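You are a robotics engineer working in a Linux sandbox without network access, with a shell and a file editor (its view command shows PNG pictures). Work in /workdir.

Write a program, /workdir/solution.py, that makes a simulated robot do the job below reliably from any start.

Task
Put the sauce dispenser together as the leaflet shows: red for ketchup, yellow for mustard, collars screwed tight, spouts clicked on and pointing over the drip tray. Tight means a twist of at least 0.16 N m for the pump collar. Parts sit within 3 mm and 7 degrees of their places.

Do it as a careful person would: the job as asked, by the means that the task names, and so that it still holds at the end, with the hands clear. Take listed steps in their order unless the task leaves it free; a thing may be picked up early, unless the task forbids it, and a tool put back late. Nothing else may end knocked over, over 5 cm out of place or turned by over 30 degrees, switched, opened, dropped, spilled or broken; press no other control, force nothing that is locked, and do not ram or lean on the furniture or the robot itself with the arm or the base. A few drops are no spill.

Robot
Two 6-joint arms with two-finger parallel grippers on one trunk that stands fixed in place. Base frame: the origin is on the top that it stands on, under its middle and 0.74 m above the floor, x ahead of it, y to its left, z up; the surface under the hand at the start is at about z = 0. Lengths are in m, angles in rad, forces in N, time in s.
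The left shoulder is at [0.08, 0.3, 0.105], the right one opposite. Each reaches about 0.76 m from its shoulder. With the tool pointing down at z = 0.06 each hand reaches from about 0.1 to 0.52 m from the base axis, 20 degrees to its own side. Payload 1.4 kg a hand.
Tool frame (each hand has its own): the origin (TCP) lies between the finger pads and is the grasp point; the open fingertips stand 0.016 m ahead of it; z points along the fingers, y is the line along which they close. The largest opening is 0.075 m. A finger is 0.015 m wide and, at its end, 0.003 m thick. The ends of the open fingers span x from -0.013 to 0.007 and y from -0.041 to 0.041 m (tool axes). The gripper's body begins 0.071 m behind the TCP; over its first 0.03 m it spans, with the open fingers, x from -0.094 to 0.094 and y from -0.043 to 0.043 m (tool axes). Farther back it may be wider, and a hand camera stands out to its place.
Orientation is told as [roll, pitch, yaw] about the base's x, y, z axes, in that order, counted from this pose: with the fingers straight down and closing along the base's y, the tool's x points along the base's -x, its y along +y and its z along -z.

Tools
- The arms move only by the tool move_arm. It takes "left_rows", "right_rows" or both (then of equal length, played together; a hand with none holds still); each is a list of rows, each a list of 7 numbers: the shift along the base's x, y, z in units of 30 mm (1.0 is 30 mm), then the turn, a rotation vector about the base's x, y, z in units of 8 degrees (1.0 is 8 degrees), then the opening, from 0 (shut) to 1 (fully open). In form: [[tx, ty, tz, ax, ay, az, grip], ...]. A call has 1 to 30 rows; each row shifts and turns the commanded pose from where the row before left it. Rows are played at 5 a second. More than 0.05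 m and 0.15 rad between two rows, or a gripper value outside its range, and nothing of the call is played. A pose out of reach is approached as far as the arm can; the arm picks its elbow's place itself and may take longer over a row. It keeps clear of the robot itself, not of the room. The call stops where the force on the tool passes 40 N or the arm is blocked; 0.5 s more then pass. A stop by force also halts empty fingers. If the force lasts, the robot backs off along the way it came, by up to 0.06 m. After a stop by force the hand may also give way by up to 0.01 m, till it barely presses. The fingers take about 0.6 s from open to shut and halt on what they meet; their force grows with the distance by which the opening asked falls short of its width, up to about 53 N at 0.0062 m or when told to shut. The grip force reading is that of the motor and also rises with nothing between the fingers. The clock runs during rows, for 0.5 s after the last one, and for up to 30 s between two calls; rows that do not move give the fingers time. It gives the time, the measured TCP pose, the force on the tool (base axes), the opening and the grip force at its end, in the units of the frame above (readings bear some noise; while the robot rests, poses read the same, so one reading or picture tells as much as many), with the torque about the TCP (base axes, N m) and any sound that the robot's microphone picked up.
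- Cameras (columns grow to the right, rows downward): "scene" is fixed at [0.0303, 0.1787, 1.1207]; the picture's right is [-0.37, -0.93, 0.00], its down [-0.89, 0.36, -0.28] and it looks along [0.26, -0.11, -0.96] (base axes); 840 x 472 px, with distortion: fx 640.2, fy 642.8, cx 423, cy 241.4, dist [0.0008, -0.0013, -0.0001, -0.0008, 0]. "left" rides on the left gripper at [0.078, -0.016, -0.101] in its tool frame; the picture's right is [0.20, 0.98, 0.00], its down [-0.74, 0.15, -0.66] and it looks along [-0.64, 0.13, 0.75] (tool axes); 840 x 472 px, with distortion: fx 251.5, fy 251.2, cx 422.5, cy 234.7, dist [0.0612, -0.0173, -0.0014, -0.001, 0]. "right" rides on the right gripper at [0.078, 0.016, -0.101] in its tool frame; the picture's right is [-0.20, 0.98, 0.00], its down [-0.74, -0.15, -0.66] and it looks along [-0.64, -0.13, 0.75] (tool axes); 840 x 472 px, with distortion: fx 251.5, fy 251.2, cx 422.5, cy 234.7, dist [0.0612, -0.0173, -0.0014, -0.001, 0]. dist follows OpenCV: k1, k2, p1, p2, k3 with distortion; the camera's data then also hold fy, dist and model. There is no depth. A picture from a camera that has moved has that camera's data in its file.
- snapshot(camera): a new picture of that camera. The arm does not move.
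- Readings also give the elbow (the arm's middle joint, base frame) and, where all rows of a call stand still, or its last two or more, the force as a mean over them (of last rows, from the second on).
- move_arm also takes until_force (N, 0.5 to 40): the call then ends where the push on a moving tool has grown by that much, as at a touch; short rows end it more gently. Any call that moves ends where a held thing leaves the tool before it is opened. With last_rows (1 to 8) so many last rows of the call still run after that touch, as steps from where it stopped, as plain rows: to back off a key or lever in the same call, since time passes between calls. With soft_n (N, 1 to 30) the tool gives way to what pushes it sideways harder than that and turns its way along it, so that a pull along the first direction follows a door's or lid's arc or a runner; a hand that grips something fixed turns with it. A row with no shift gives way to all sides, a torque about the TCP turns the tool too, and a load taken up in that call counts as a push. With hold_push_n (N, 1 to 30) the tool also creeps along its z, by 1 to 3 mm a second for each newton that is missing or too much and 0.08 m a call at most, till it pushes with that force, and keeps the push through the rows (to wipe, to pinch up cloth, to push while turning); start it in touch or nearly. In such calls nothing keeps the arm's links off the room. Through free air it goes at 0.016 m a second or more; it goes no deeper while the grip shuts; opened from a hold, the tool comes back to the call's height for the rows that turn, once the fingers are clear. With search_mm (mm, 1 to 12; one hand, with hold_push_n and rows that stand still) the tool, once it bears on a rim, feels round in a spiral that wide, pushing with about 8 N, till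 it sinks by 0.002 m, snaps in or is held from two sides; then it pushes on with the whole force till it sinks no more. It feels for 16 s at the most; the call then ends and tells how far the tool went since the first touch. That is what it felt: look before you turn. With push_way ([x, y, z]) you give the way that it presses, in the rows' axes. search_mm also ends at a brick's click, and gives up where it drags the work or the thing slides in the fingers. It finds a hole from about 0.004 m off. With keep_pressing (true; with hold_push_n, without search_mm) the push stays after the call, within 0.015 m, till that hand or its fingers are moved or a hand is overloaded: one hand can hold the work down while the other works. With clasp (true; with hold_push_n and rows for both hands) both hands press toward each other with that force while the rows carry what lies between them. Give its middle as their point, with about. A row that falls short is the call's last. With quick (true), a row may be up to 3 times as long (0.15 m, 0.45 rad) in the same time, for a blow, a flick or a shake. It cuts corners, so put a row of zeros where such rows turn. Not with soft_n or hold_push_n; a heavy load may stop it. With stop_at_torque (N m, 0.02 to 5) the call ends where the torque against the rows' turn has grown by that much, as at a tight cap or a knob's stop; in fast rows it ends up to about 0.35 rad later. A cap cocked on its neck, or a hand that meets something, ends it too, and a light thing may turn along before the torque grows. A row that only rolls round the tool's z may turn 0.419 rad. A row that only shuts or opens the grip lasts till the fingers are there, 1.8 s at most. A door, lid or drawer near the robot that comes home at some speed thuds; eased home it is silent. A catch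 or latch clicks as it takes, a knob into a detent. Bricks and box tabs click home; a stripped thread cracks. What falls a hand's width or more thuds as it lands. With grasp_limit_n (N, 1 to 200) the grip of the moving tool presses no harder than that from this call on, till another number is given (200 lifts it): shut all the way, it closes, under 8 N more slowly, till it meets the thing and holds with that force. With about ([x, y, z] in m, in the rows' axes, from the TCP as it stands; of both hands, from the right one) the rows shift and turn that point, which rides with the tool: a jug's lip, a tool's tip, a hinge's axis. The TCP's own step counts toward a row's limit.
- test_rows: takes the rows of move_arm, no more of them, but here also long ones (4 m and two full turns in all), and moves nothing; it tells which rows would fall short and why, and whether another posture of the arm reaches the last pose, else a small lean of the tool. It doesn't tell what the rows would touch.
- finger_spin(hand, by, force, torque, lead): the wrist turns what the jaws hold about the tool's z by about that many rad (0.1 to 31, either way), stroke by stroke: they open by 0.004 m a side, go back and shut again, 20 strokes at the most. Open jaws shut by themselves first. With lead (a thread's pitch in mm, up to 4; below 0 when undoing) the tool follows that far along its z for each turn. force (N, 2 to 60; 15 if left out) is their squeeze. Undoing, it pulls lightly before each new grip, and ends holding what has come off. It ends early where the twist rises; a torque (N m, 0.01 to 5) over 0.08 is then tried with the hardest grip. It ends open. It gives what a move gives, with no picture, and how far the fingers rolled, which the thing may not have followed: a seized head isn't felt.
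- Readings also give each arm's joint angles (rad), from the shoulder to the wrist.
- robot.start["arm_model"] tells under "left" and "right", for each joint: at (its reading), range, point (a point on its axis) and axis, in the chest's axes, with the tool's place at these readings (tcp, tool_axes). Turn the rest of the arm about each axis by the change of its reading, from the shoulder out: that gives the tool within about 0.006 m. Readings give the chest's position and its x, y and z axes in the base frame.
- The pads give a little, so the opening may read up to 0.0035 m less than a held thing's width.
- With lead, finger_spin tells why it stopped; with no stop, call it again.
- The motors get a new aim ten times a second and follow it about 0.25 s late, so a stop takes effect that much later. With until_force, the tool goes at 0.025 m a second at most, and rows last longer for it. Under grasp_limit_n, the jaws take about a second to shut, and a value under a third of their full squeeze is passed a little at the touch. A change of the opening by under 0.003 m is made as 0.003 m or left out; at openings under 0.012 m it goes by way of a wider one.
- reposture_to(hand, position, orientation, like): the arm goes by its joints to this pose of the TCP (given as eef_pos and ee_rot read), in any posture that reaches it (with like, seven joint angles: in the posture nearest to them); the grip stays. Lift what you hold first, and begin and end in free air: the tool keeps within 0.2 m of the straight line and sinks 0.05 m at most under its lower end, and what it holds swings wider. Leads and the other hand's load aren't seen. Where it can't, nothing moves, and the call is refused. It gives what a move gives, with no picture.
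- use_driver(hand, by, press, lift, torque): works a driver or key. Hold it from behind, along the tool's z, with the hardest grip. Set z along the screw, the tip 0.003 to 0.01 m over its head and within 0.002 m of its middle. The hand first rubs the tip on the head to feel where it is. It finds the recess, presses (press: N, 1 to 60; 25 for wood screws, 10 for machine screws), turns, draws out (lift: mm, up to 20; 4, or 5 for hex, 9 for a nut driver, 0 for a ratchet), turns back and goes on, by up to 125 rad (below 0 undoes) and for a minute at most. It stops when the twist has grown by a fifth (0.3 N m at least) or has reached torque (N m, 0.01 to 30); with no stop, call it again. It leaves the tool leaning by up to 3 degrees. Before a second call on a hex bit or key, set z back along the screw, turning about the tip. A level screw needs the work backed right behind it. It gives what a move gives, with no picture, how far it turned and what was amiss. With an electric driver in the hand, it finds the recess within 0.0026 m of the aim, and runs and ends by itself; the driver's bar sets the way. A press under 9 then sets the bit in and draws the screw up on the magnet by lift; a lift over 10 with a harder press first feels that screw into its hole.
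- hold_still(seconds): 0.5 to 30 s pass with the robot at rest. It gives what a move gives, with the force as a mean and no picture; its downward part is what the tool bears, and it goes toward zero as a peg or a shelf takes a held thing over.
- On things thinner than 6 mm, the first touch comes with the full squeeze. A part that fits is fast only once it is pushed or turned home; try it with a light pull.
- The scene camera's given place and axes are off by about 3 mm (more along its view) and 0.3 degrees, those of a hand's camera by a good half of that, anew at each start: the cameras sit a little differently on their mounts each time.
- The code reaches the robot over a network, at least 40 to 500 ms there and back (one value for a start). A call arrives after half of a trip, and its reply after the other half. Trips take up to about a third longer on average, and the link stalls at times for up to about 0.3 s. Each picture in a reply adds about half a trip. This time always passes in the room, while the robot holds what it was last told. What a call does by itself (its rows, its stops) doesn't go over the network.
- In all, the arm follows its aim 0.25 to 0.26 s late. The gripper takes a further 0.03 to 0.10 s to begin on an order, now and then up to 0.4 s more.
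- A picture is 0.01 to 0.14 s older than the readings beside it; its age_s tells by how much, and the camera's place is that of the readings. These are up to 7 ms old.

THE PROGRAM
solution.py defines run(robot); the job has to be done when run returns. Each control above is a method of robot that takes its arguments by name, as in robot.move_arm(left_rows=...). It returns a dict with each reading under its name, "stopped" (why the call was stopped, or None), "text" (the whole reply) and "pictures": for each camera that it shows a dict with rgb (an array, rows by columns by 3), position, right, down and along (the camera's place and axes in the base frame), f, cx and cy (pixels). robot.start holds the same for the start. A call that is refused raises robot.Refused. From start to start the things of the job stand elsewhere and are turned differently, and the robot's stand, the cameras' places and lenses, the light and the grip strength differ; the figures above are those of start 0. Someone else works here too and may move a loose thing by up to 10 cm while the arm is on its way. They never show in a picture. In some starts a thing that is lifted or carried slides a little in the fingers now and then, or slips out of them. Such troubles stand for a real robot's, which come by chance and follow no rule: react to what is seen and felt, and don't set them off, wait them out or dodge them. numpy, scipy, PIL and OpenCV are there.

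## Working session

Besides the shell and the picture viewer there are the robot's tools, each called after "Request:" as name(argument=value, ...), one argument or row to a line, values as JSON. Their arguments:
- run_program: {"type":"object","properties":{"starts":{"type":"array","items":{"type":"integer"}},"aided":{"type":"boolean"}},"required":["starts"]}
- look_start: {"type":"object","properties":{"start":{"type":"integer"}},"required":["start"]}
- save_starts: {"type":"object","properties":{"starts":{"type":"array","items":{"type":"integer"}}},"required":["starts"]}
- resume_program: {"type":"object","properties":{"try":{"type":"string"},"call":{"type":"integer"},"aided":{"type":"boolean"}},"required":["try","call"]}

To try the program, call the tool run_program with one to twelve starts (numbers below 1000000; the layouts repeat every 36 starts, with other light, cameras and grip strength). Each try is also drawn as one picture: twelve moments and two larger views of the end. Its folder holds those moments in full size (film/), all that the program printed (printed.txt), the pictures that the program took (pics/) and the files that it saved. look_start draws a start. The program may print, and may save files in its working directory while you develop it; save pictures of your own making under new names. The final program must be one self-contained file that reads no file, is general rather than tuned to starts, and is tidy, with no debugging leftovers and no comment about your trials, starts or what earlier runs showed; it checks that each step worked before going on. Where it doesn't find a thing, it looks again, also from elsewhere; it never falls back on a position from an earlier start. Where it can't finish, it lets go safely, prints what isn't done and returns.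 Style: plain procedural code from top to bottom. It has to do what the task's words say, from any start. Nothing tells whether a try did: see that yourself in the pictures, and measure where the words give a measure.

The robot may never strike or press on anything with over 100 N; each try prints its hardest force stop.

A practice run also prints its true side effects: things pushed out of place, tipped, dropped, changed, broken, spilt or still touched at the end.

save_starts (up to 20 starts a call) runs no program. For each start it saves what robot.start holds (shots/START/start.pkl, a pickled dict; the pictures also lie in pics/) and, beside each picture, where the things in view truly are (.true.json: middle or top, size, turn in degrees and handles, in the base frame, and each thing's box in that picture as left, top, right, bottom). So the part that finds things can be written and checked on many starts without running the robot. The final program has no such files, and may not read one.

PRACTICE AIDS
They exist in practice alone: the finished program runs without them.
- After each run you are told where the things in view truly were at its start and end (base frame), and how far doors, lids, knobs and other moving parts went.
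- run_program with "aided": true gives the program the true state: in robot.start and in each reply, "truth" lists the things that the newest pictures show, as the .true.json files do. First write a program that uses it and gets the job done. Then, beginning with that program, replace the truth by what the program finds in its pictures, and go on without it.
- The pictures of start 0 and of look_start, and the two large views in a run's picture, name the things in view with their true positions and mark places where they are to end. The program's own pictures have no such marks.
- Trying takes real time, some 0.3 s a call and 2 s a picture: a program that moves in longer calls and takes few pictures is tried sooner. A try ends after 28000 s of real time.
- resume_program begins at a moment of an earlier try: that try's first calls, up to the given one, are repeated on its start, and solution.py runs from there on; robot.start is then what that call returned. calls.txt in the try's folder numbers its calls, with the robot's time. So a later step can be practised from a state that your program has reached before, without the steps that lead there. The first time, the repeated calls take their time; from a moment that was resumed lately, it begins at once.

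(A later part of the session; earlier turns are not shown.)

```bash
cd /workdir && cat src/a_head.py src/b_shapes.py
```

```text
"""Assembles the sauce dispenser in the leaflet's order.

Poses are 4x4 matrices in a frame whose z = 0 is the table top. The scene camera maps
the table, the hand cameras calibrate the arms on that map, and every part is then
picked, lined up over its place by sight, fitted and checked.
"""
from itertools import combinations
from types import SimpleNamespace

import cv2
import numpy as np
from scipy import ndimage
from scipy.spatial.transform import Rotation

MM, DEG = 0.001, np.pi / 180
SIDE, OTHER = {"left": 1.0, "right": -1.0}, {"left": "right", "right": "left"}
S = SimpleNamespace()  # all that the program knows about the robot and the table


# ---------------------------------------------------------------- geometry

def shift(x=0.0, y=0.0, z=0.0):
    T = np.tile(np.eye(4), np.broadcast(x, y, z).shape + (1, 1))
    T[..., 0, 3], T[..., 1, 3], T[..., 2, 3] = x, y, z
    return T


def turn(axis, angle):
    i, j = {"x": (1, 2), "y": (2, 0), "z": (0, 1)}[axis]
    T = np.tile(np.eye(4), np.shape(angle) + (1, 1))
    T[..., i, i] = T[..., j, j] = np.cos(angle)
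    T[..., j, i], T[..., i, j] = np.sin(angle), -np.sin(angle)
    return T


def pose(place, axes):
    T = shift(*place)
    T[:3, :3] = axes
    return T


def apply(T, points):
    return points @ np.swapaxes(T[..., :3, :3], -1, -2) + (T[..., None, :3, 3] if T.ndim > 2 else T[:3, 3])


def nudged(T, step):
    """T shifted by step[:3] and turned about its own origin by step[3:], in the outer axes."""
    return pose(T[:3, 3] + step[:3], cv2.Rodrigues(np.array(step[3:], float))[0] @ T[:3, :3])


def difference(T, origin):
    """The step that nudges origin to T."""
    return np.r_[T[:3, 3] - origin[:3, 3], Rotation.from_matrix(T[:3, :3] @ origin[:3, :3].T).as_rotvec()]


def axes_along(direction):
    z = direction / norm(direction)
    x = np.cross([0, 1, 0] if abs(z[1]) < 0.9 else [1, 0, 0], z)
    x /= norm(x)
    return np.array([x, np.cross(z, x), z]).T


def heading(T):
    return np.arctan2(T[1, 0], T[0, 0])


def leaning(T):
    return np.arccos(np.clip(T[2, 2], -1, 1))


inv, norm = np.linalg.inv, np.linalg.norm
DOWN = turn("y", np.pi)


# ---------------------------------------------------------------- the parts' shapes (mm)

def solid(form, T, size):
    return SimpleNamespace(form=form, T=T, back=inv(T), size=np.array(size, float) * MM)


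def cylinder(radius, z0, z1, x=0, y=0, top=None):
    return solid("cylinder", shift(x * MM, y * MM, z0 * MM), [radius, top or radius, z1 - z0])


def tube(radius, a, b):
    along = np.subtract(b, a)
    return solid("cylinder", pose(np.multiply(a, MM), axes_along(along)), [radius, radius, norm(along)])


def box(low, high):
    return solid("box", shift(*np.add(low, high) / 2 * MM), np.subtract(high, low) / 2)


def ring(radius, z, x=0, y=0):
    return solid("ring", shift(x * MM, y * MM, z * MM), [radius])


def rim(x, y, z):
    return solid("rim", shift(z=z * MM), [x, y, 0])


SHAPES = {
    "dispenser": [box([-115, -18.4, 0], [115, 81.6, 90]), box([-99, -81.3, 0], [99, -18.4, 9])]
    + [s for x in (-60, 60) for s in (cylinder(24, 90, 104, x, 31.6), ring(18.4, 104, x, 31.6))],
    "tray": [box([-94, -24, 1], [94, 24, 22]), rim(92, 22, 22)],
    "barrel": [cylinder(18, 2.3, 75), cylinder(23, 75, 79), cylinder(18, 79, 97), ring(13.9, 97),
               cylinder(15.8, 0, 2.3, top=18)],
    "ball": [solid("sphere", shift(z=9.5 * MM), [9.5])],
    "spring": [cylinder(12.8, 0.3, 39.7)],
    "plunger": [cylinder(10.8, 0, 2.3, top=13), cylinder(13, 2.3, 16), cylinder(6.5, 16, 78), cylinder(6.5, 78, 80, top=4.7)],
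    "collar": [cylinder(29, 0, 18.7), cylinder(29, 18.7, 23, top=23.7), cylinder(23.7, 23, 40), ring(7.4, 40)],
    "spout": [cylinder(17, 0, 26), cylinder(17, 26, 30, top=14), tube(4.2, [0, 0, 19.5], [0, -73, 19.5]),
              tube(4.2, [0, -73, 19.5], [0, -81, 9.3])],
    "rest": [box([-50, -20, 0], [50, 20, 14])],
}
LABELS = {"red": box([-105, -18.7, 50], [-15, -18.4, 75]), "yellow": box([15, -18.7, 50], [105, -18.4, 75])}
SHAPES["dispenser"] += LABELS.values()
PLACES = {"front": shift(0, -51.5 * MM), "red": shift(-60 * MM, 31.6 * MM), "yellow": shift(60 * MM, 31.6 * MM)}

ANGLES = (np.arange(48) + 0.5) * 2 * np.pi / 48
CIRCLE = np.c_[np.cos(ANGLES), np.sin(ANGLES), 0 * ANGLES]
CORNERS = np.array([[x, y, z] for x in (-1, 1) for y in (-1, 1) for z in (-1, 1)], float)


def corners(s):
    """Points whose convex hull is the solid."""
    if s.form == "box":
        return apply(s.T, CORNERS * s.size)
    if s.form == "sphere":
        return apply(s.T, np.vstack([CIRCLE[::3] * np.cos(a) + [0, 0, np.sin(a)] for a in np.arange(-3, 4) / 2]) * s.size)
    return apply(s.T, np.vstack([CIRCLE[::2] * s.size[0], CIRCLE[::2] * s.size[1] + [0, 0, s.size[2]]]))


SOLIDS = {kind: [s for s in shape if s.form not in ("ring", "rim")] for kind, shape in SHAPES.items()}  # the others are mere edges
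HULLS = {kind: [corners(s) for s in solids] for kind, solids in SOLIDS.items()}
POINTS = {kind: np.vstack(hulls) for kind, hulls in HULLS.items()}
MIDDLE = {kind: (points.min(0) + points.max(0)) / 2 for kind, points in POINTS.items()}
RADIUS = {kind: norm(points - MIDDLE[kind], axis=1).max() for kind, points in POINTS.items()}


def distance_to(kind, points):
    """Signed distance of points (in the part's frame) from the part."""
    nearest = np.full(points.shape[:-1], np.inf)
    for s in SOLIDS[kind]:
        p = apply(s.back, points)
        if s.form == "box":
            d = abs(p) - s.size
        elif s.form == "sphere":
            d = norm(p, axis=-1, keepdims=True) - s.size
        else:
            d = np.stack([norm(p[..., :2], axis=-1) - s.size[:2].max(), abs(p[..., 2] - s.size[2] / 2) - s.size[2] / 2], -1)
        nearest = np.minimum(nearest, norm(np.maximum(d, 0), axis=-1) + np.minimum(d.max(-1), 0))
    return nearest


def hides(kind, points, eye):
    """Which points the part hides from the eye (all in the part's frame)."""
    hidden = np.zeros(len(points), bool)
    for s in SOLIDS[kind]:
        p = apply(s.back, points)
        ray = apply(s.back, eye) - p + 1e-12
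        enter, leave = np.zeros(len(p)), np.ones(len(p))
        slabs = []
        if s.form == "box":
            slabs = [(k, 2e-5 - s.size[k], s.size[k] - 2e-5) for k in range(3)]
        else:
            n = 3 if s.form == "sphere" else 2
            a, b = (ray[:, :n] ** 2).sum(1), (p[:, :n] * ray[:, :n]).sum(1)
            root = np.sqrt(np.maximum(b * b - a * ((p[:, :n] ** 2).sum(1) - (s.size[:2].min() - 2e-4) ** 2), 0))
            enter, leave = np.maximum(enter, (-b - root) / a), np.minimum(leave, (root - b) / a)
            if n == 2:
                slabs = [(2, 2e-5, s.size[2] - 2e-5)]
        for k, low, high in slabs:
            t0, t1 = (low - p[:, k]) / ray[:, k], (high - p[:, k]) / ray[:, k]
            enter, leave = np.maximum(enter, np.minimum(t0, t1)), np.minimum(leave, np.maximum(t0, t1))
        hidden |= leave > enter + 1e-6
    return hidden


def mirrored_horizon(eye):
    """On a mirror ball of radius 1: the border of the part that doesn't show the table."""
    normals = eye / norm(eye) + CIRCLE
    return normals / norm(normals, axis=1, keepdims=True)


def outline(kind, eye):
    """The part's edges and silhouette as seen from the eye: points, and steps to their neighbours."""
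    points, steps = [], []
    for s in SHAPES[kind]:
        e = apply(s.back, eye)
        rings, lines = [], []
        if s.form == "ring":
            rings = [CIRCLE * s.size]
        elif s.form == "sphere":
            rings = [mirrored_horizon(e) * s.size]
        elif s.form in ("box", "rim"):
            ends = CORNERS if s.form == "box" else CORNERS[::2]
            lines = [(a * s.size, b * s.size) for a in ends for b in ends if (b >= a).all() and (b - a).sum() == 2]
        else:
            rings = [CIRCLE * s.size[0], CIRCLE * s.size[1] + [0, 0, s.size[2]]]
            for side in (-1, 1):
                a = np.arctan2(e[1], e[0]) + side * np.arccos(min(1, s.size[0] / (norm(e[:2]) + 1e-9)))
                out = np.array([np.cos(a), np.sin(a), 0])
                lines.append((out * s.size[0], out * s.size[1] + [0, 0, s.size[2]]))
        for r in rings:
            points.append(apply(s.T, r))
            steps.append((np.roll(r, -1, 0) - np.roll(r, 1, 0)) / 2 @ s.T[:3, :3].T)
        for a, b in lines:
            n = min(int(norm(b - a) / (2.5 * MM)), 40)
            if n:
                points.append(apply(s.T, a + (b - a) * (np.arange(n)[:, None] + 0.5) / n))
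                steps.append(np.tile(s.T[:3, :3] @ (b - a) / n, (n, 1)))
    return np.vstack(points), np.vstack(steps)


def new_thing(kind, colour):
    """state is loose, held or fitted; a fitted part has a place, and a seat in the dispenser's frame."""
    return SimpleNamespace(kind=kind, colour=colour, T=np.eye(4), state="loose", place=None)


def middle_of(thing):
    return apply(thing.T, MIDDLE[thing.kind])
```

```bash
cd /workdir && cat src/c_arm.py src/d_motion.py
```

```text
# ---------------------------------------------------------------- the arms

# Joints: base, shoulder, elbow, wrist pitch, wrist yaw, roll.
SHOULDER, UPPER_ARM, FOREARM, FOREARM_BEND, WRIST = shift(0.02, 0, 0.1053), 0.264, 0.2522, 0.2405, 0.0742
TCP_ON_WRIST = shift(0.0445, 0, 0.166)
JOINT_LOW = np.array([-2.58, -1.535, 0.3, -1.535, -1.535, -2.059])
JOINT_HIGH = np.array([2.58, 2.059, 3.05, 1.535, 1.535, 2.059])
FRICTION = np.array([6.5, 22, 17, 22, 15, 11]) * 1e-3  # how far a moving joint trails its command
DROOP = np.array([0, -4, 1, -1, 0, 0]) * 1e-3  # where the command lies when friction bears nothing
KICK = np.array([14, 40, 31, 39, 30, 24]) * 1e-3  # the short pulse that just frees a joint
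JUMP = np.array([3, 3.5, 4, 2.5, 2, 2.5]) * 1e-3  # how unevenly it then moves
STIFFNESS = np.array([80, 80, 80, 10, 10, 10.0])
SAG = np.array([0.4, 0.4, 0.7]) * DEG
FULL_OPENING = 0.075
# Calibration of an arm: joint offsets, shift of its base, shift and turn of its camera.
ARM_DOUBT = np.r_[np.array([0.5, 0.5, 0.5, 3, 3, 3]) * DEG, [15 * MM] * 3, [1.5 * MM] * 3, [0.2 * DEG] * 3]


def base_of(hand):
    return np.array([0.06, 0.3 * SIDE[hand], 0.0])


def links(hand, q):
    """Frames at the shoulder, the elbow, the wrist's pitch joint, its middle, and the tool."""
    shoulder = shift(*base_of(hand)) @ turn("z", q[..., 0]) @ SHOULDER @ turn("y", q[..., 1])
    elbow = shoulder @ shift(z=UPPER_ARM) @ turn("y", q[..., 2] - FOREARM_BEND)
    pitch = elbow @ shift(z=FOREARM) @ turn("y", q[..., 3] + FOREARM_BEND)
    wrist = pitch @ shift(z=WRIST)
    return shoulder, elbow, pitch, wrist, wrist @ turn("x", -q[..., 4]) @ turn("z", -q[..., 5]) @ TCP_ON_WRIST


def solve_joints(hand, T):
    """Inverse of links(); NaN where the pose is out of reach."""
    w = (T @ inv(TCP_ON_WRIST))[..., :3, 3] - base_of(hand)
    swing = np.arctan2(w[..., 1], w[..., 0])
    local = turn("z", -swing) @ T
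    pitch = np.arctan2(local[..., 0, 2], local[..., 2, 2]) % (2 * np.pi)
    x = np.hypot(w[..., 0], w[..., 1]) - SHOULDER[0, 3] - WRIST * np.sin(pitch)
    z = w[..., 2] - SHOULDER[2, 3] - WRIST * np.cos(pitch)
    cosine = (x * x + z * z - UPPER_ARM ** 2 - FOREARM ** 2) / (2 * UPPER_ARM * FOREARM)
    bend = np.arccos(np.where(abs(cosine) < 1, cosine, np.nan))
    lift = np.arctan2(x, z) - np.arctan2(FOREARM * np.sin(bend), UPPER_ARM + FOREARM * np.cos(bend))
    return np.stack([swing, lift, bend + FOREARM_BEND, pitch - lift - bend - FOREARM_BEND,
                     np.arcsin(np.clip(local[..., 1, 2], -1, 1)), -np.arctan2(local[..., 1, 0], local[..., 1, 1])], -1)


def joint_room(q):
    return np.nan_to_num(np.minimum(q - JOINT_LOW, JOINT_HIGH - q).min(-1), nan=-1.0)


def joint_error(q, calibration):
    """True joint angles less the read ones."""
    lever = np.sin(np.cumsum(q[..., 1:4], -1) - [0, FOREARM_BEND, 0])
    error = np.zeros(q.shape) + calibration[:6]
    error[..., 1:4] += SAG * lever @ np.array([[0.6, 0, 0], [0.4, 1, 0], [0, 0, 1]])
    return error


def true_links(hand, q, calibration=None):
    calibration = S.calibration[hand] if calibration is None else calibration
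    base = S.slack[hand] @ shift(*calibration[6:9])
    return [base @ T for T in links(hand, q + joint_error(q, calibration))]


def tool_at(hand, q):
    return true_links(hand, q)[-1]


def joints_for(hand, T):
    """The joint readings at which the tool truly stands at T."""
    calibration = S.calibration[hand]
    q = solve_joints(hand, shift(*-calibration[6:9]) @ inv(S.slack[hand]) @ T)
    return q - joint_error(q - joint_error(q, calibration), calibration)


def camera_at(hand, q, calibration):
    return true_links(hand, q, calibration)[-1] @ nudged(S.mount[hand], calibration[9:])


def jacobian(hand, point):
    """How a point that rides on the tool shifts and turns with each joint."""
    frames = tool_at(hand, S.q[hand] + np.vstack([np.zeros(6), np.eye(6) * 1e-5])) @ shift(*point)
    return np.array([difference(T, frames[0]) for T in frames[1:]]).T / 1e-5


# Balls (x, y, z, radius in mm) that fill the robot. A finger's y counts from its pad.
FINGER_BALLS = np.array([[2, 1, 12, 4], [2, 1, 3, 5], [-7, 1, 2, 5], [1, 2, -12, 7], [-14, 2, -12, 7],
                         [-2, 5, -28, 10], [-20, 5, -28, 10], [-5, 10, -45, 13], [-28, 10, -45, 13],
                         [-7, 12, -60, 14], [-30, 12, -60, 14], [-55, 12, -62, 14]]) * MM
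BODY_BALLS = np.array([[x, y, -80, 18] for x in (-10, -44, -78) for y in (-28, 0, 28)]
                      + [[-44.5, 0, z, 34] for z in (-112, -140, -170)]
                      + [[84, -17, -107, 17], [52, -12, -114, 11], [25, -8, -120, 11], [0, -4, -125, 11]]) * MM
LINK_BALLS = [np.array(balls) * MM for balls in (
    [[0, 0, -50, 48], [0, 0, 0, 50], [0, 0, 60, 42], [0, 0, 115, 38], [0, 0, 170, 42], [0, 0, 220, 52]],
    [[0, 0, 0, 54], [-40, 0, 40, 45], [-45, 0, 90, 38], [-32, 0, 140, 36], [-18, 0, 190, 38]],
    [[0, 0, 0, 46]], [[-55, 0, -5, 42]])]
ARM_BALL_COUNT = sum(len(balls) for balls in LINK_BALLS)
TRUNK_BALLS = np.array([[0, 0, 15, 52]] + [[min(0, (100 - z) * 0.325), 0, z, 42 if z < 120 else 30] for z in range(60, 900, 30)]) * MM


def hand_balls(hand, opening):
    finger = FINGER_BALLS + [0, opening / 2, 0, 0]
    return np.vstack([finger, finger * [1, -1, 1, 1], BODY_BALLS * [1, SIDE[hand], 1, 1]])


def arm_balls(hand, q, on_tool):
    groups = LINK_BALLS + [on_tool]
    centres = [apply(T, balls[:, :3]) for T, balls in zip(true_links(hand, q), groups)]
    return np.concatenate(centres, -2), np.concatenate([balls[:, 3] for balls in groups])


# ---------------------------------------------------------------- moving

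def read_pose(reply, hand):
    axes = Rotation.from_euler("xyz", reply[hand + "_ee_rot"]).as_matrix()
    return pose(reply[hand + "_eef_pos"], axes) @ DOWN


def take_readings(reply):
    S.reply = reply
    S.snaps += "snap" in reply["text"] or "click" in reply["text"]
    for hand in SIDE:
        S.q[hand] = solve_joints(hand, read_pose(reply, hand))
        S.opening[hand] = reply[hand + "_opening"]
        if S.held[hand]:
            S.held[hand].T = tool_now(hand) @ S.held[hand].in_hand


def begin(robot):
    S.robot, S.snaps, S.scene_error, S.room = robot, 0, np.zeros(6), np.ones(MAP_SIZE)
    S.things, S.missing, S.ghosts = [], [new_thing(*wanted) for wanted in WANTED], []
    S.dispenser = S.missing[0]
    S.q, S.opening, S.held, S.synced = {}, {}, dict.fromkeys(SIDE), dict.fromkeys(SIDE, False)
    S.grip = dict.fromkeys(SIDE, 1.0)
    S.kick = {hand: np.array([KICK, KICK]) for hand in SIDE}
    S.calibration = {hand: np.zeros(15) for hand in SIDE}
    S.slack = {hand: np.eye(4) for hand in SIDE}  # what the last picture showed of an arm's remaining error
    take_readings(robot.start)
    S.home, S.command = dict(S.q), dict(S.q)
    S.mount = {hand: inv(read_pose(robot.start, hand)) @ camera_pose(robot.start["pictures"][hand]) for hand in SIDE}


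def tool_now(hand):
    return tool_at(hand, S.q[hand])


def rows_through(hand, commands):
    """Rows of move_arm that take the commanded joint angles through the given ones."""
    rows, before = [], S.command[hand]
    for q in np.clip(commands, JOINT_LOW + 0.004, JOINT_HIGH - 0.004):
        for count in range(1, 200):
            poses = links(hand, np.linspace(before, q, count + 1))[-1]
            shifts = np.diff(poses[:, :3, 3], axis=0)
            turns = Rotation.from_matrix(poses[1:, :3, :3] @ np.swapaxes(poses[:-1, :3, :3], 1, 2)).as_rotvec()
            if norm(shifts, axis=1).max() < 0.048 and norm(turns, axis=1).max() < 0.145:
                break
        rows += np.c_[shifts / 0.03, turns / (8 * DEG), [S.grip[hand]] * count].tolist()
        before = q
    S.command[hand] = before
    return rows


def send(hand, commands, **options):
    """Plays joint commands. False if the call was cut short; the command is then no longer known."""
    rows = rows_through(hand, commands)
    for k in range(0, len(rows), 30):
        take_readings(S.robot.move_arm(**{hand + "_rows": rows[k:k + 30]}, **options))
        if S.reply["stopped"] or (abs(S.q[hand] - S.command[hand]) > 0.35).any():
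            S.command[hand], S.synced[hand] = S.q[hand].copy(), False
            return False
    return True


def resync(hand):
    """Where the command isn't known: commands the pose that the hand has."""
    if S.synced[hand]:
        return
    q = np.clip(S.q[hand], JOINT_LOW + 0.05, JOINT_HIGH - 0.05)
    T = links(hand, q)[-1]
    angles = Rotation.from_matrix((T @ inv(DOWN))[:3, :3]).as_euler("xyz")
    try:
        take_readings(S.robot.reposture_to(hand=hand, position=T[:3, 3].tolist(), orientation=angles.tolist(),
                                           like=S.reply[hand + "_joint angles"]))
    except S.robot.Refused:
        return
    S.command[hand], S.synced[hand] = q, True


def leading(hand, path):
    """Commands for a path of joint readings, each leading its joint by the friction."""
    before, lead, commands = S.q[hand], np.zeros(6), []
    for q in path:
        moving = abs(q - before) > 2.5e-3
        lead = np.where(moving, np.sign(q - before) * FRICTION, lead)
        before = np.where(moving, q, before)
        commands.append(q + lead)
    return np.array(commands + commands[-1:]) + DROOP


def follow(hand, path):
    """Moves along a path of joint readings. The last command lies where friction holds the joints best."""
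    resync(hand)
    return send(hand, [*leading(hand, path), path[-1] + DROOP])


def relax(hand):
    resync(hand)
    send(hand, [S.q[hand] + DROOP])


def line_to(hand, goal, step=12 * MM):
    """Joint readings along the straight line to the goal, or None if it leaves the arm's reach."""
    start = tool_now(hand)
    whole = difference(goal, start)
    count = int(max(norm(whole[:3]) / step, norm(whole[3:]) / (6 * step))) + 1
    path = joints_for(hand, np.array([nudged(start, whole * min(k / (count - 0.6), 1)) for k in range(1, count + 1)]))
    return path if joint_room(path).min() > -0.03 else None


def glide(hand, goal, step=12 * MM):
    path = line_to(hand, goal, step)
    return path is not None and follow(hand, path)


def pulse(hand, steps):
    """Jogs joints by small steps: a short command past their stiction, then back to rest."""
    resync(hand)
    start, way = S.q[hand], np.sign(steps)
    which = (way > 0).astype(int), np.arange(6)
    rest = start + DROOP + steps
    send(hand, [rest + way * S.kick[hand][which], rest])
    short = (start + steps - S.q[hand]) * way
    S.kick[hand][which] = np.clip(S.kick[hand][which] + np.clip(0.8 * short, -4e-3, 4e-3), 0.6 * KICK, 1.6 * KICK)


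JOINT_SETS = [list(joints) for n in (1, 2, 3, 4) for joints in combinations(range(6), n)]


def trim(hand, goal, point, weights):
    """Brings a point of the tool nearer to where the goal pose has it, by the joints that do so most surely.

    weights (6x6) says how much each part of the error matters.
    """
    J = weights @ jacobian(hand, point)
    wanted = weights @ difference(goal @ shift(*point), tool_now(hand) @ shift(*point))
    options = []
    for joints in JOINT_SETS:
        steps = np.zeros(6)
        steps[joints] = np.linalg.lstsq(J[:, joints], wanted, rcond=None)[0]
        scatter = norm(J, axis=0) * (steps != 0) * (JUMP + 0.2 * abs(steps))
        options.append((norm(J @ steps - wanted) ** 2 + 0.5 * scatter @ scatter, steps))
    steps = min(options, key=lambda option: option[0])[1]
    pulse(hand, steps * min(1, 0.03 / abs(steps).max()))


def settle(hand, goal, within=1.5 * MM, tries=6):
    """Brings the tool to the goal by its readings. True if it gets that close."""
    weights = np.diag([1, 1, 1, 0.03, 0.03, 0.03])
    for attempt in range(tries + 1):
        miss = norm(weights @ difference(goal, tool_now(hand)))
        if miss < within or attempt == tries:
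            return miss < within
        if miss > 9 * MM:
            glide(hand, goal)
        else:
            trim(hand, goal, np.zeros(3), weights)


def set_grip(hand, opening, force=200):
    S.grip[hand] = float(np.clip(opening / FULL_OPENING, 0, 1))
    take_readings(S.robot.move_arm(**{hand + "_rows": [[0.0] * 6 + [S.grip[hand]]] * 2}, grasp_limit_n=force))
```

```bash
cd /workdir && cat src/e_sight.py src/f_plan.py
```

```text
# ---------------------------------------------------------------- pictures

FINGER_HULLS = [np.array(points) * MM for points in (
    [[7, 0, 16], [7, 3, 16], [-4, 0, 15], [-4, 3, 15], [8, 0, -15], [8, 7, -15], [-22, 0, -15], [-22, 7, -15]],
    [[8, 0, -15], [8, 7, -15], [-22, 0, -15], [-22, 7, -15], [8, 25, -53], [8, 26, -70], [8, 0, -70], [-55, 0, -70],
     [-55, 26, -70]])]
BODY_HULL = corners(box([-94, -48, -110], [8, 48, -63]))


def camera_pose(picture):
    axes = np.array([picture["right"], picture["down"], picture["along"]]).T
    return pose(picture["position"], Rotation.from_matrix(axes).as_matrix())


def project(view, points):
    p = (points - view.T[:3, 3]) @ view.T[:3, :3]
    xy = p[..., :2] / np.maximum(p[..., 2:], 1e-3)
    x, y = xy[..., 0], xy[..., 1]
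    k1, k2, p1, p2, k3 = view.dist
    r2 = np.minimum(x * x + y * y, 4.2)
    scale = 1 + r2 * (k1 + r2 * (k2 + r2 * k3))
    bent = np.stack([x * scale + 2 * p1 * x * y + p2 * (r2 + 2 * x * x),
                     y * scale + p1 * (r2 + 2 * y * y) + 2 * p2 * x * y], -1)
    return np.clip(bent * view.f + view.centre, -3000, 3000)


def at_pixels(image, pixels, outside=0):
    x, y = np.round(pixels[..., 0]).astype(int), np.round(pixels[..., 1]).astype(int)
    inside = (x >= 2) & (y >= 2) & (x < image.shape[1] - 2) & (y < image.shape[0] - 2)
    return np.where(inside, image[y * inside, x * inside], outside)


def paint(mask, pixels):
    cv2.fillConvexPoly(mask, cv2.convexHull(np.round(pixels * 16).astype(np.int32)), 1, shift=4)


def robot_mask(view):
    """The pixels that the robot may cover."""
    mask = np.zeros(view.image.shape[:2], np.uint8)
    groups = [(TRUNK_BALLS[:, :3], TRUNK_BALLS[:, 3])]
    for hand in SIDE:
        centres, radii = arm_balls(hand, S.q[hand], hand_balls(hand, S.opening[hand]))
        if hand == view.camera:
            tool = view.T @ inv(nudged(S.mount[hand], S.calibration[hand][9:]))
            fingers = [(hull + [0, S.opening[hand] / 2, 0]) * [1, s, 1] for hull in FINGER_HULLS for s in (-1, 1)]
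            for hull in fingers + [BODY_HULL]:
                paint(mask, project(view, apply(tool, hull)))
            centres, radii = centres[:6], radii[:6]
        else:
            radii = radii + np.where(np.arange(len(radii)) < ARM_BALL_COUNT, 15, 8) * MM
        groups.append((centres, radii))
        plate = base_of(hand) + CORNERS * [0.04, 0.105, 0.002]
        if ((plate - view.T[:3, 3]) @ view.T[:3, 2]).min() > 0.02:
            paint(mask, project(view, plate))
    for centres, radii in groups:
        for centre, radius in zip(centres - view.T[:3, 3], radii):
            if centre @ view.T[:3, 2] > 1.2 * radius:
                rim = CIRCLE[::3] @ axes_along(centre).T * radius / np.sqrt(1 - (radius / norm(centre)) ** 2)
                paint(mask, project(view, view.T[:3, 3] + centre + rim))
    return cv2.dilate(mask, np.ones((3, 3) if view.camera == "scene" else (7, 7))) > 0


def view_of(camera, picture):
    view = SimpleNamespace(camera=camera, image=cv2.GaussianBlur(picture["rgb"].astype(np.float32), (0, 0), 0.6),
                           f=np.array([picture["f"], picture.get("fy", picture["f"])]),
                           centre=np.array([picture["cx"], picture["cy"]]), dist=picture.get("dist", np.zeros(5)),
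                           given=camera_pose(picture), tones=None)
    if camera == "scene":
        view.T = nudged(view.given, S.scene_error)
    else:
        view.q = S.q[camera] = solve_joints(camera, view.given @ inv(S.mount[camera]))
        view.T = camera_at(camera, view.q, S.calibration[camera])
        if S.held[camera]:
            S.held[camera].T = tool_now(camera) @ S.held[camera].in_hand
    view.robot = robot_mask(view)
    view.n = D.n  #DEV
    return view


def look(camera):
    return view_of(camera, S.robot.snapshot(camera=camera)["pictures"][camera])


# ---------------------------------------------------------------- fitting shapes to edges

SHINY = ("ball", "spring")  # only the outermost edges of these can be trusted


def in_the_way(view, points, but):
    """Which points other things hide."""
    eye, hidden = view.T[:3, 3], np.zeros(len(points), bool)
    rays = (points - eye) / norm(points - eye, axis=1, keepdims=True)
    for thing in S.things:
        near = norm(np.cross(rays, middle_of(thing) - eye), axis=1) < RADIUS[thing.kind]
        if thing is not but and near.any():
            back = inv(thing.T)
            hidden[near] |= hides(thing.kind, apply(back, points[near]), apply(back, eye))
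    return hidden


def edge_offsets(view, pixels, normals, reach, outermost):
    """Along each normal: the distance to the likeliest edge in the picture, and its strength."""
    pitch = 0.5 if reach <= 6 else 1.0
    along = np.arange(-reach - 1, reach + 1.01, pitch)
    profile = 0
    for side in (-1, 0, 1):
        grid = ((pixels + side * normals[:, ::-1] * [1, -1])[:, None] + along[:, None] * normals[:, None]).astype(np.float32)
        profile = profile + cv2.remap(view.image, grid, None, cv2.INTER_LINEAR, borderMode=cv2.BORDER_REPLICATE) / 3
    slope = norm(profile[:, 2:] - profile[:, :-2], axis=2) / (2 * pitch)
    before, here, after, along = slope[:, :-2], slope[:, 1:-1], slope[:, 2:], along[2:-2]
    merit = ((here >= before) & (here > after)) * np.sqrt(here)
    merit = np.minimum(merit, 3) * np.exp(along / 2 / reach) if outermost else merit * np.exp(-(along / reach) ** 2)
    best = np.arange(len(pixels)), merit.argmax(1)
    a, b, c = before[best], here[best], after[best]
    return along[best[1]] + pitch * np.clip(0.5 * (a - c) / np.minimum(a - 2 * b + c, -1e-6), -0.5, 0.5), b * (merit[best] > 0)


def sharp_edges(kind, points, steps, eye):
    """Of a part's edges, those with something farther off behind them: its silhouette, and the near inside of the tray's rim."""
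    across = np.cross(steps, points - eye)
    sides = (points - eye) @ (across / norm(across, axis=1, keepdims=True)).T
    sharp = np.minimum(sides.max(0), -sides.min(0)) < 0.3 * MM
    if kind == "tray":
        inner = (abs(points[:, :2]) < POINTS[kind].max(0)[:2] - MM).all(1)
        sharp = np.where(inner, across[:, 2] * np.cross(steps, points)[:, 2] < 0, sharp)
    return sharp


def edge_terms(view, thing, pivot, reach):
    """For the thing's visible edges: how they move as it shifts and turns about the pivot, and where the picture has them."""
    eye = apply(inv(thing.T), view.T[:3, 3])
    local, steps = outline(thing.kind, eye)
    points = apply(thing.T, local)
    pixels = project(view, points)
    seen = ~at_pixels(view.robot, pixels, True)
    if seen.sum() < 8:
        return None
    tangents = (project(view, points + 0.1 * steps @ thing.T[:3, :3].T) - pixels) * 10
    length = norm(tangents, axis=1) + 1e-9
    normals = tangents[:, ::-1] * [1, -1] / length[:, None]
    normals *= np.sign(((pixels - pixels.mean(0)) * normals).sum(1, keepdims=True))
    if thing.kind in ("tray",) + SHINY:
        seen &= sharp_edges(thing.kind, local, steps, eye)
    seen[seen] = ~hides(thing.kind, local[seen], eye)
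    seen[seen] = ~in_the_way(view, points[seen], thing)
    if seen.sum() < 8:
        return None
    points, pixels, normals = points[seen], pixels[seen], normals[seen]
    pull = np.stack([((project(view, points + 1e-5 * e) - pixels) * normals).sum(1) / 1e-5 for e in np.eye(3)], 1)
    offsets, strength = edge_offsets(view, pixels, normals, reach, thing.kind in SHINY)
    return SimpleNamespace(J=np.c_[pull, np.cross(points - pivot, pull)], offsets=offsets, strength=strength,
                           points=points, pixels=pixels, normals=normals, spacing=np.minimum(length[seen] / 3, 1))


def confirmed(found):
    """The share of the expected edges that the picture shows."""
    return sum(t.spacing @ ((abs(t.offsets) < 0.9) & (t.strength > 2.5)) for t in found) / (1 + sum(t.spacing.sum() for t in found))


def robust(terms, residuals, reach):
    return terms.spacing * np.minimum(terms.strength / 8, 1) ** 2 / 0.6 ** 2 / (1 + (residuals / (0.35 * reach)) ** 2) ** 2


def refine(view, things, frame, doubt, start=np.zeros(6), reaches=(5, 3, 2, 2)):
    """The motion that lays the things, moved as one, over the picture's edges.

    doubt is the spread of its shift (mm) and turn (degrees) in the frame's axes, about the
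    frame's origin. Also gives the share of the expected edges that the picture then confirms.
    """
    axes = np.kron(np.eye(2), frame[:3, :3])
    belief = axes @ np.diag(np.multiply(doubt, [MM] * 3 + [DEG] * 3) ** -2) @ axes.T
    moved, x, match = SimpleNamespace(**vars(view)), np.array(start), 0.0
    for reach in reaches:
        moved.T = frame @ inv(nudged(frame, x)) @ view.T
        found = [terms for terms in (edge_terms(moved, thing, frame[:3, 3], reach) for thing in things) if terms]
        if not found:
            break
        terms = SimpleNamespace(**{name: np.concatenate([getattr(t, name) for t in found]) for name in vars(found[0])})
        step = np.zeros(6)
        for _ in range(4):
            weighted = terms.J.T * robust(terms, terms.offsets - terms.J @ step, reach)
            step = np.linalg.solve(weighted @ terms.J + belief, weighted @ terms.offsets - belief @ x)
        x, match = x + step, confirmed([terms])
    return nudged(frame, x) @ inv(frame), match


def refit(view, things, frame, doubt, start, enough=0.55):
    """refine(), but where the fit is poor it is tried again from starts all round."""
    best = refine(view, things, frame, doubt, start, (7, 4, 2, 2))
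    if best[1] < enough:
        steps = np.diag(np.multiply(doubt, [MM] * 3 + [DEG] * 3)) @ np.kron(np.eye(2), frame[:3, :3].T)
        tries = [refine(view, things, frame, np.multiply(doubt, 2), start + size * step, (7, 4, 2, 2))
                 for step, spread in zip(steps, doubt) if spread > 1 for size in (-4, -2, 2, 4)]
        rival = max(tries, key=lambda fit: fit[1])
        log("    refit", things[0].kind, round(best[1], 2), round(rival[1], 2))  #DEV
        if rival[1] > best[1] + 0.1:
            return rival
    return best


def fit_near(view, thing, nominal, frame, doubt, enough=0.55):
    """Fits the thing to the picture, from where it is believed to be and drawn toward the nominal pose."""
    start = difference(thing.T @ inv(nominal) @ frame, frame)
    thing.T = nominal
    motion, match = refit(view, [thing], frame, doubt, start, enough)
    thing.T = motion @ nominal
    return match


# ---------------------------------------------------------------- keeping clear

CELL, MAP_CORNER, MAP_SIZE = 0.01, np.array([0, -0.9, 0.005]), (100, 180, 36)
VOXELS = np.stack(np.indices(MAP_SIZE), -1) * CELL + MAP_CORNER
SURFACE_BALLS = {kind: np.insert(outline(kind, np.array([1, 0.3, 0.5]))[0][::5], 3, 2 * MM, axis=1) for kind in SHAPES}


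def gap_to_things(centres, radii, skip=None):
    """For each ball, the gap to the nearest thing on the table; gaps over 6 cm aren't told apart."""
    radii = np.broadcast_to(radii, centres.shape[:-1])
    cells = np.clip(np.round((centres - MAP_CORNER) / CELL).astype(int), 0, np.subtract(MAP_SIZE, 1))
    gap = S.room[tuple(np.moveaxis(cells, -1, 0))] + norm(centres - MAP_CORNER - cells * CELL, axis=-1) - CELL - radii
    for thing in S.things:
        near = norm(centres - middle_of(thing), axis=-1) < RADIUS[thing.kind] + radii + 0.06
        if thing is not skip and thing.state != "held" and near.any():
            gap[near] = np.minimum(gap[near], distance_to(thing.kind, apply(inv(thing.T), centres[near])) - radii[near])
    return np.minimum(gap, 0.06)


def gap_between(centres, radii, others, other_radii):
    squares = (centres ** 2).sum(-1)[..., None] - 2 * centres @ np.swapaxes(others, -1, -2) + (others ** 2).sum(-1)[..., None, :]
    return (np.sqrt(np.maximum(squares, 0)) - radii[:, None] - other_radii).min((-1, -2))


def clearance(hand, q, opening, skip=None, other_arm=False, load=True):
    """For each row of joint readings, the least gap between the arm (with what it holds) and all else."""
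    on_tool, held = hand_balls(hand, opening), S.held[hand]
    on_tool[2 * len(FINGER_BALLS):, 3] += 3 * MM
    if held and load:
        on_tool = np.vstack([on_tool, np.c_[apply(held.in_hand, SURFACE_BALLS[held.kind][:, :3]), SURFACE_BALLS[held.kind][:, 3]]])
    centres, radii = arm_balls(hand, q, on_tool)
    gap = gap_between(centres[:, ARM_BALL_COUNT:], radii[ARM_BALL_COUNT:], centres[:, :6], radii[:6])
    centres, radii = centres[:, 2:], radii[2:]
    gap = np.minimum(gap, gap_between(centres, radii, TRUNK_BALLS[:, :3], TRUNK_BALLS[:, 3] + 8 * MM))
    if other_arm:
        other = OTHER[hand]
        gap = np.minimum(gap, gap_between(centres, radii + 15 * MM, *arm_balls(other, S.q[other], hand_balls(other, FULL_OPENING))))
    return np.minimum(gap, np.minimum(centres[..., 2] - radii + 2 * MM, gap_to_things(centres, radii, skip)).min(1))


def leg(a, b):
    return np.linspace(a, b, int(abs((b - a) * [1.5, 1.5, 1, 0.7, 0.6, 0.4]).max() / 0.04) + 2)


def find_path(hand, goal):
    """Joint readings that lead to the goal through free air, or None."""
    start = S.q[hand]
    ends = np.array([start, goal])
    places, gaps = tool_at(hand, ends)[:, :3, 3], clearance(hand, ends, S.opening[hand], other_arm=True)
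    lifts = np.array([[0, 0, 0, 0], [0, -0.15, 0, 0], [0, -0.2, 0.15, 0], [0, -0.35, 0, 0], [0, -0.45, 0.35, 0], [0, -0.6, 0, 0],
                      [0, 0, -0.3, 0], [0, -0.2, -0.4, 0], [0, -0.8, 0.4, 0], [0, -1, 0.3, 0], [0, -1.3, 0.6, 0]])
    outs, ins = (np.clip(np.vstack([q + np.pad(lifts, ((0, 0), (0, 2))), np.r_[q[0], TUCKED[1:]]]), np.minimum(JOINT_LOW + 0.05, q),
                         np.maximum(JOINT_HIGH - 0.05, q)) for q in ends)
    pairs = sorted(((a, b) for a in outs for b in ins), key=lambda p: norm(p[0] - start) + norm(p[1] - p[0]) + norm(goal - p[1]))
    for margin in (30 * MM, 15 * MM):
        checked = {}

        def free(a, b):
            key = a.tobytes() + b.tobytes()
            if key not in checked:
                path = leg(a, b)
                away = norm(tool_at(hand, path)[:, None, :3, 3] - places, axis=2)
                needed = np.minimum(margin, (gaps - 3 * MM + away * margin / 0.12).min(1))
                checked[key] = (clearance(hand, path, S.opening[hand], other_arm=True) >= needed).all()
            return checked[key]

        for a, b in pairs:
            if free(start, a) and free(b, goal) and free(a, b):
                return [a, b, goal]
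    return None


def travel(hand, goal):
    """Takes the arm to the given joint readings, round what is in the way."""
    resync(hand)
    corners_of_path = find_path(hand, goal) if joint_room(goal) > -0.03 else None
    if corners_of_path is None:
        return False
    path, before = [], S.q[hand]
    for q in corners_of_path:
        if norm(q - before) > 1e-6:
            path += [before + (q - before) * share for share in (0.06, 0.94, 1)]
            before = q
    return not path or follow(hand, path)


TUCKED = np.array([0, -0.75, 1.75, 1.2, 0, 0])


def park(hand, swings=(0.9, 0.5, 1.3, 0, -0.4)):
    """Folds the arm up, out of the other one's and the scene camera's way."""
    for swing in swings:
        goal = TUCKED + [swing * SIDE[hand], 0, 0, 0, 0, 0]
        if abs(S.q[hand] - goal).max() < 0.1:
            return True
        if clearance(hand, goal[None], S.opening[hand], other_arm=True)[0] > 30 * MM and travel(hand, goal):
            return True
    return False
```

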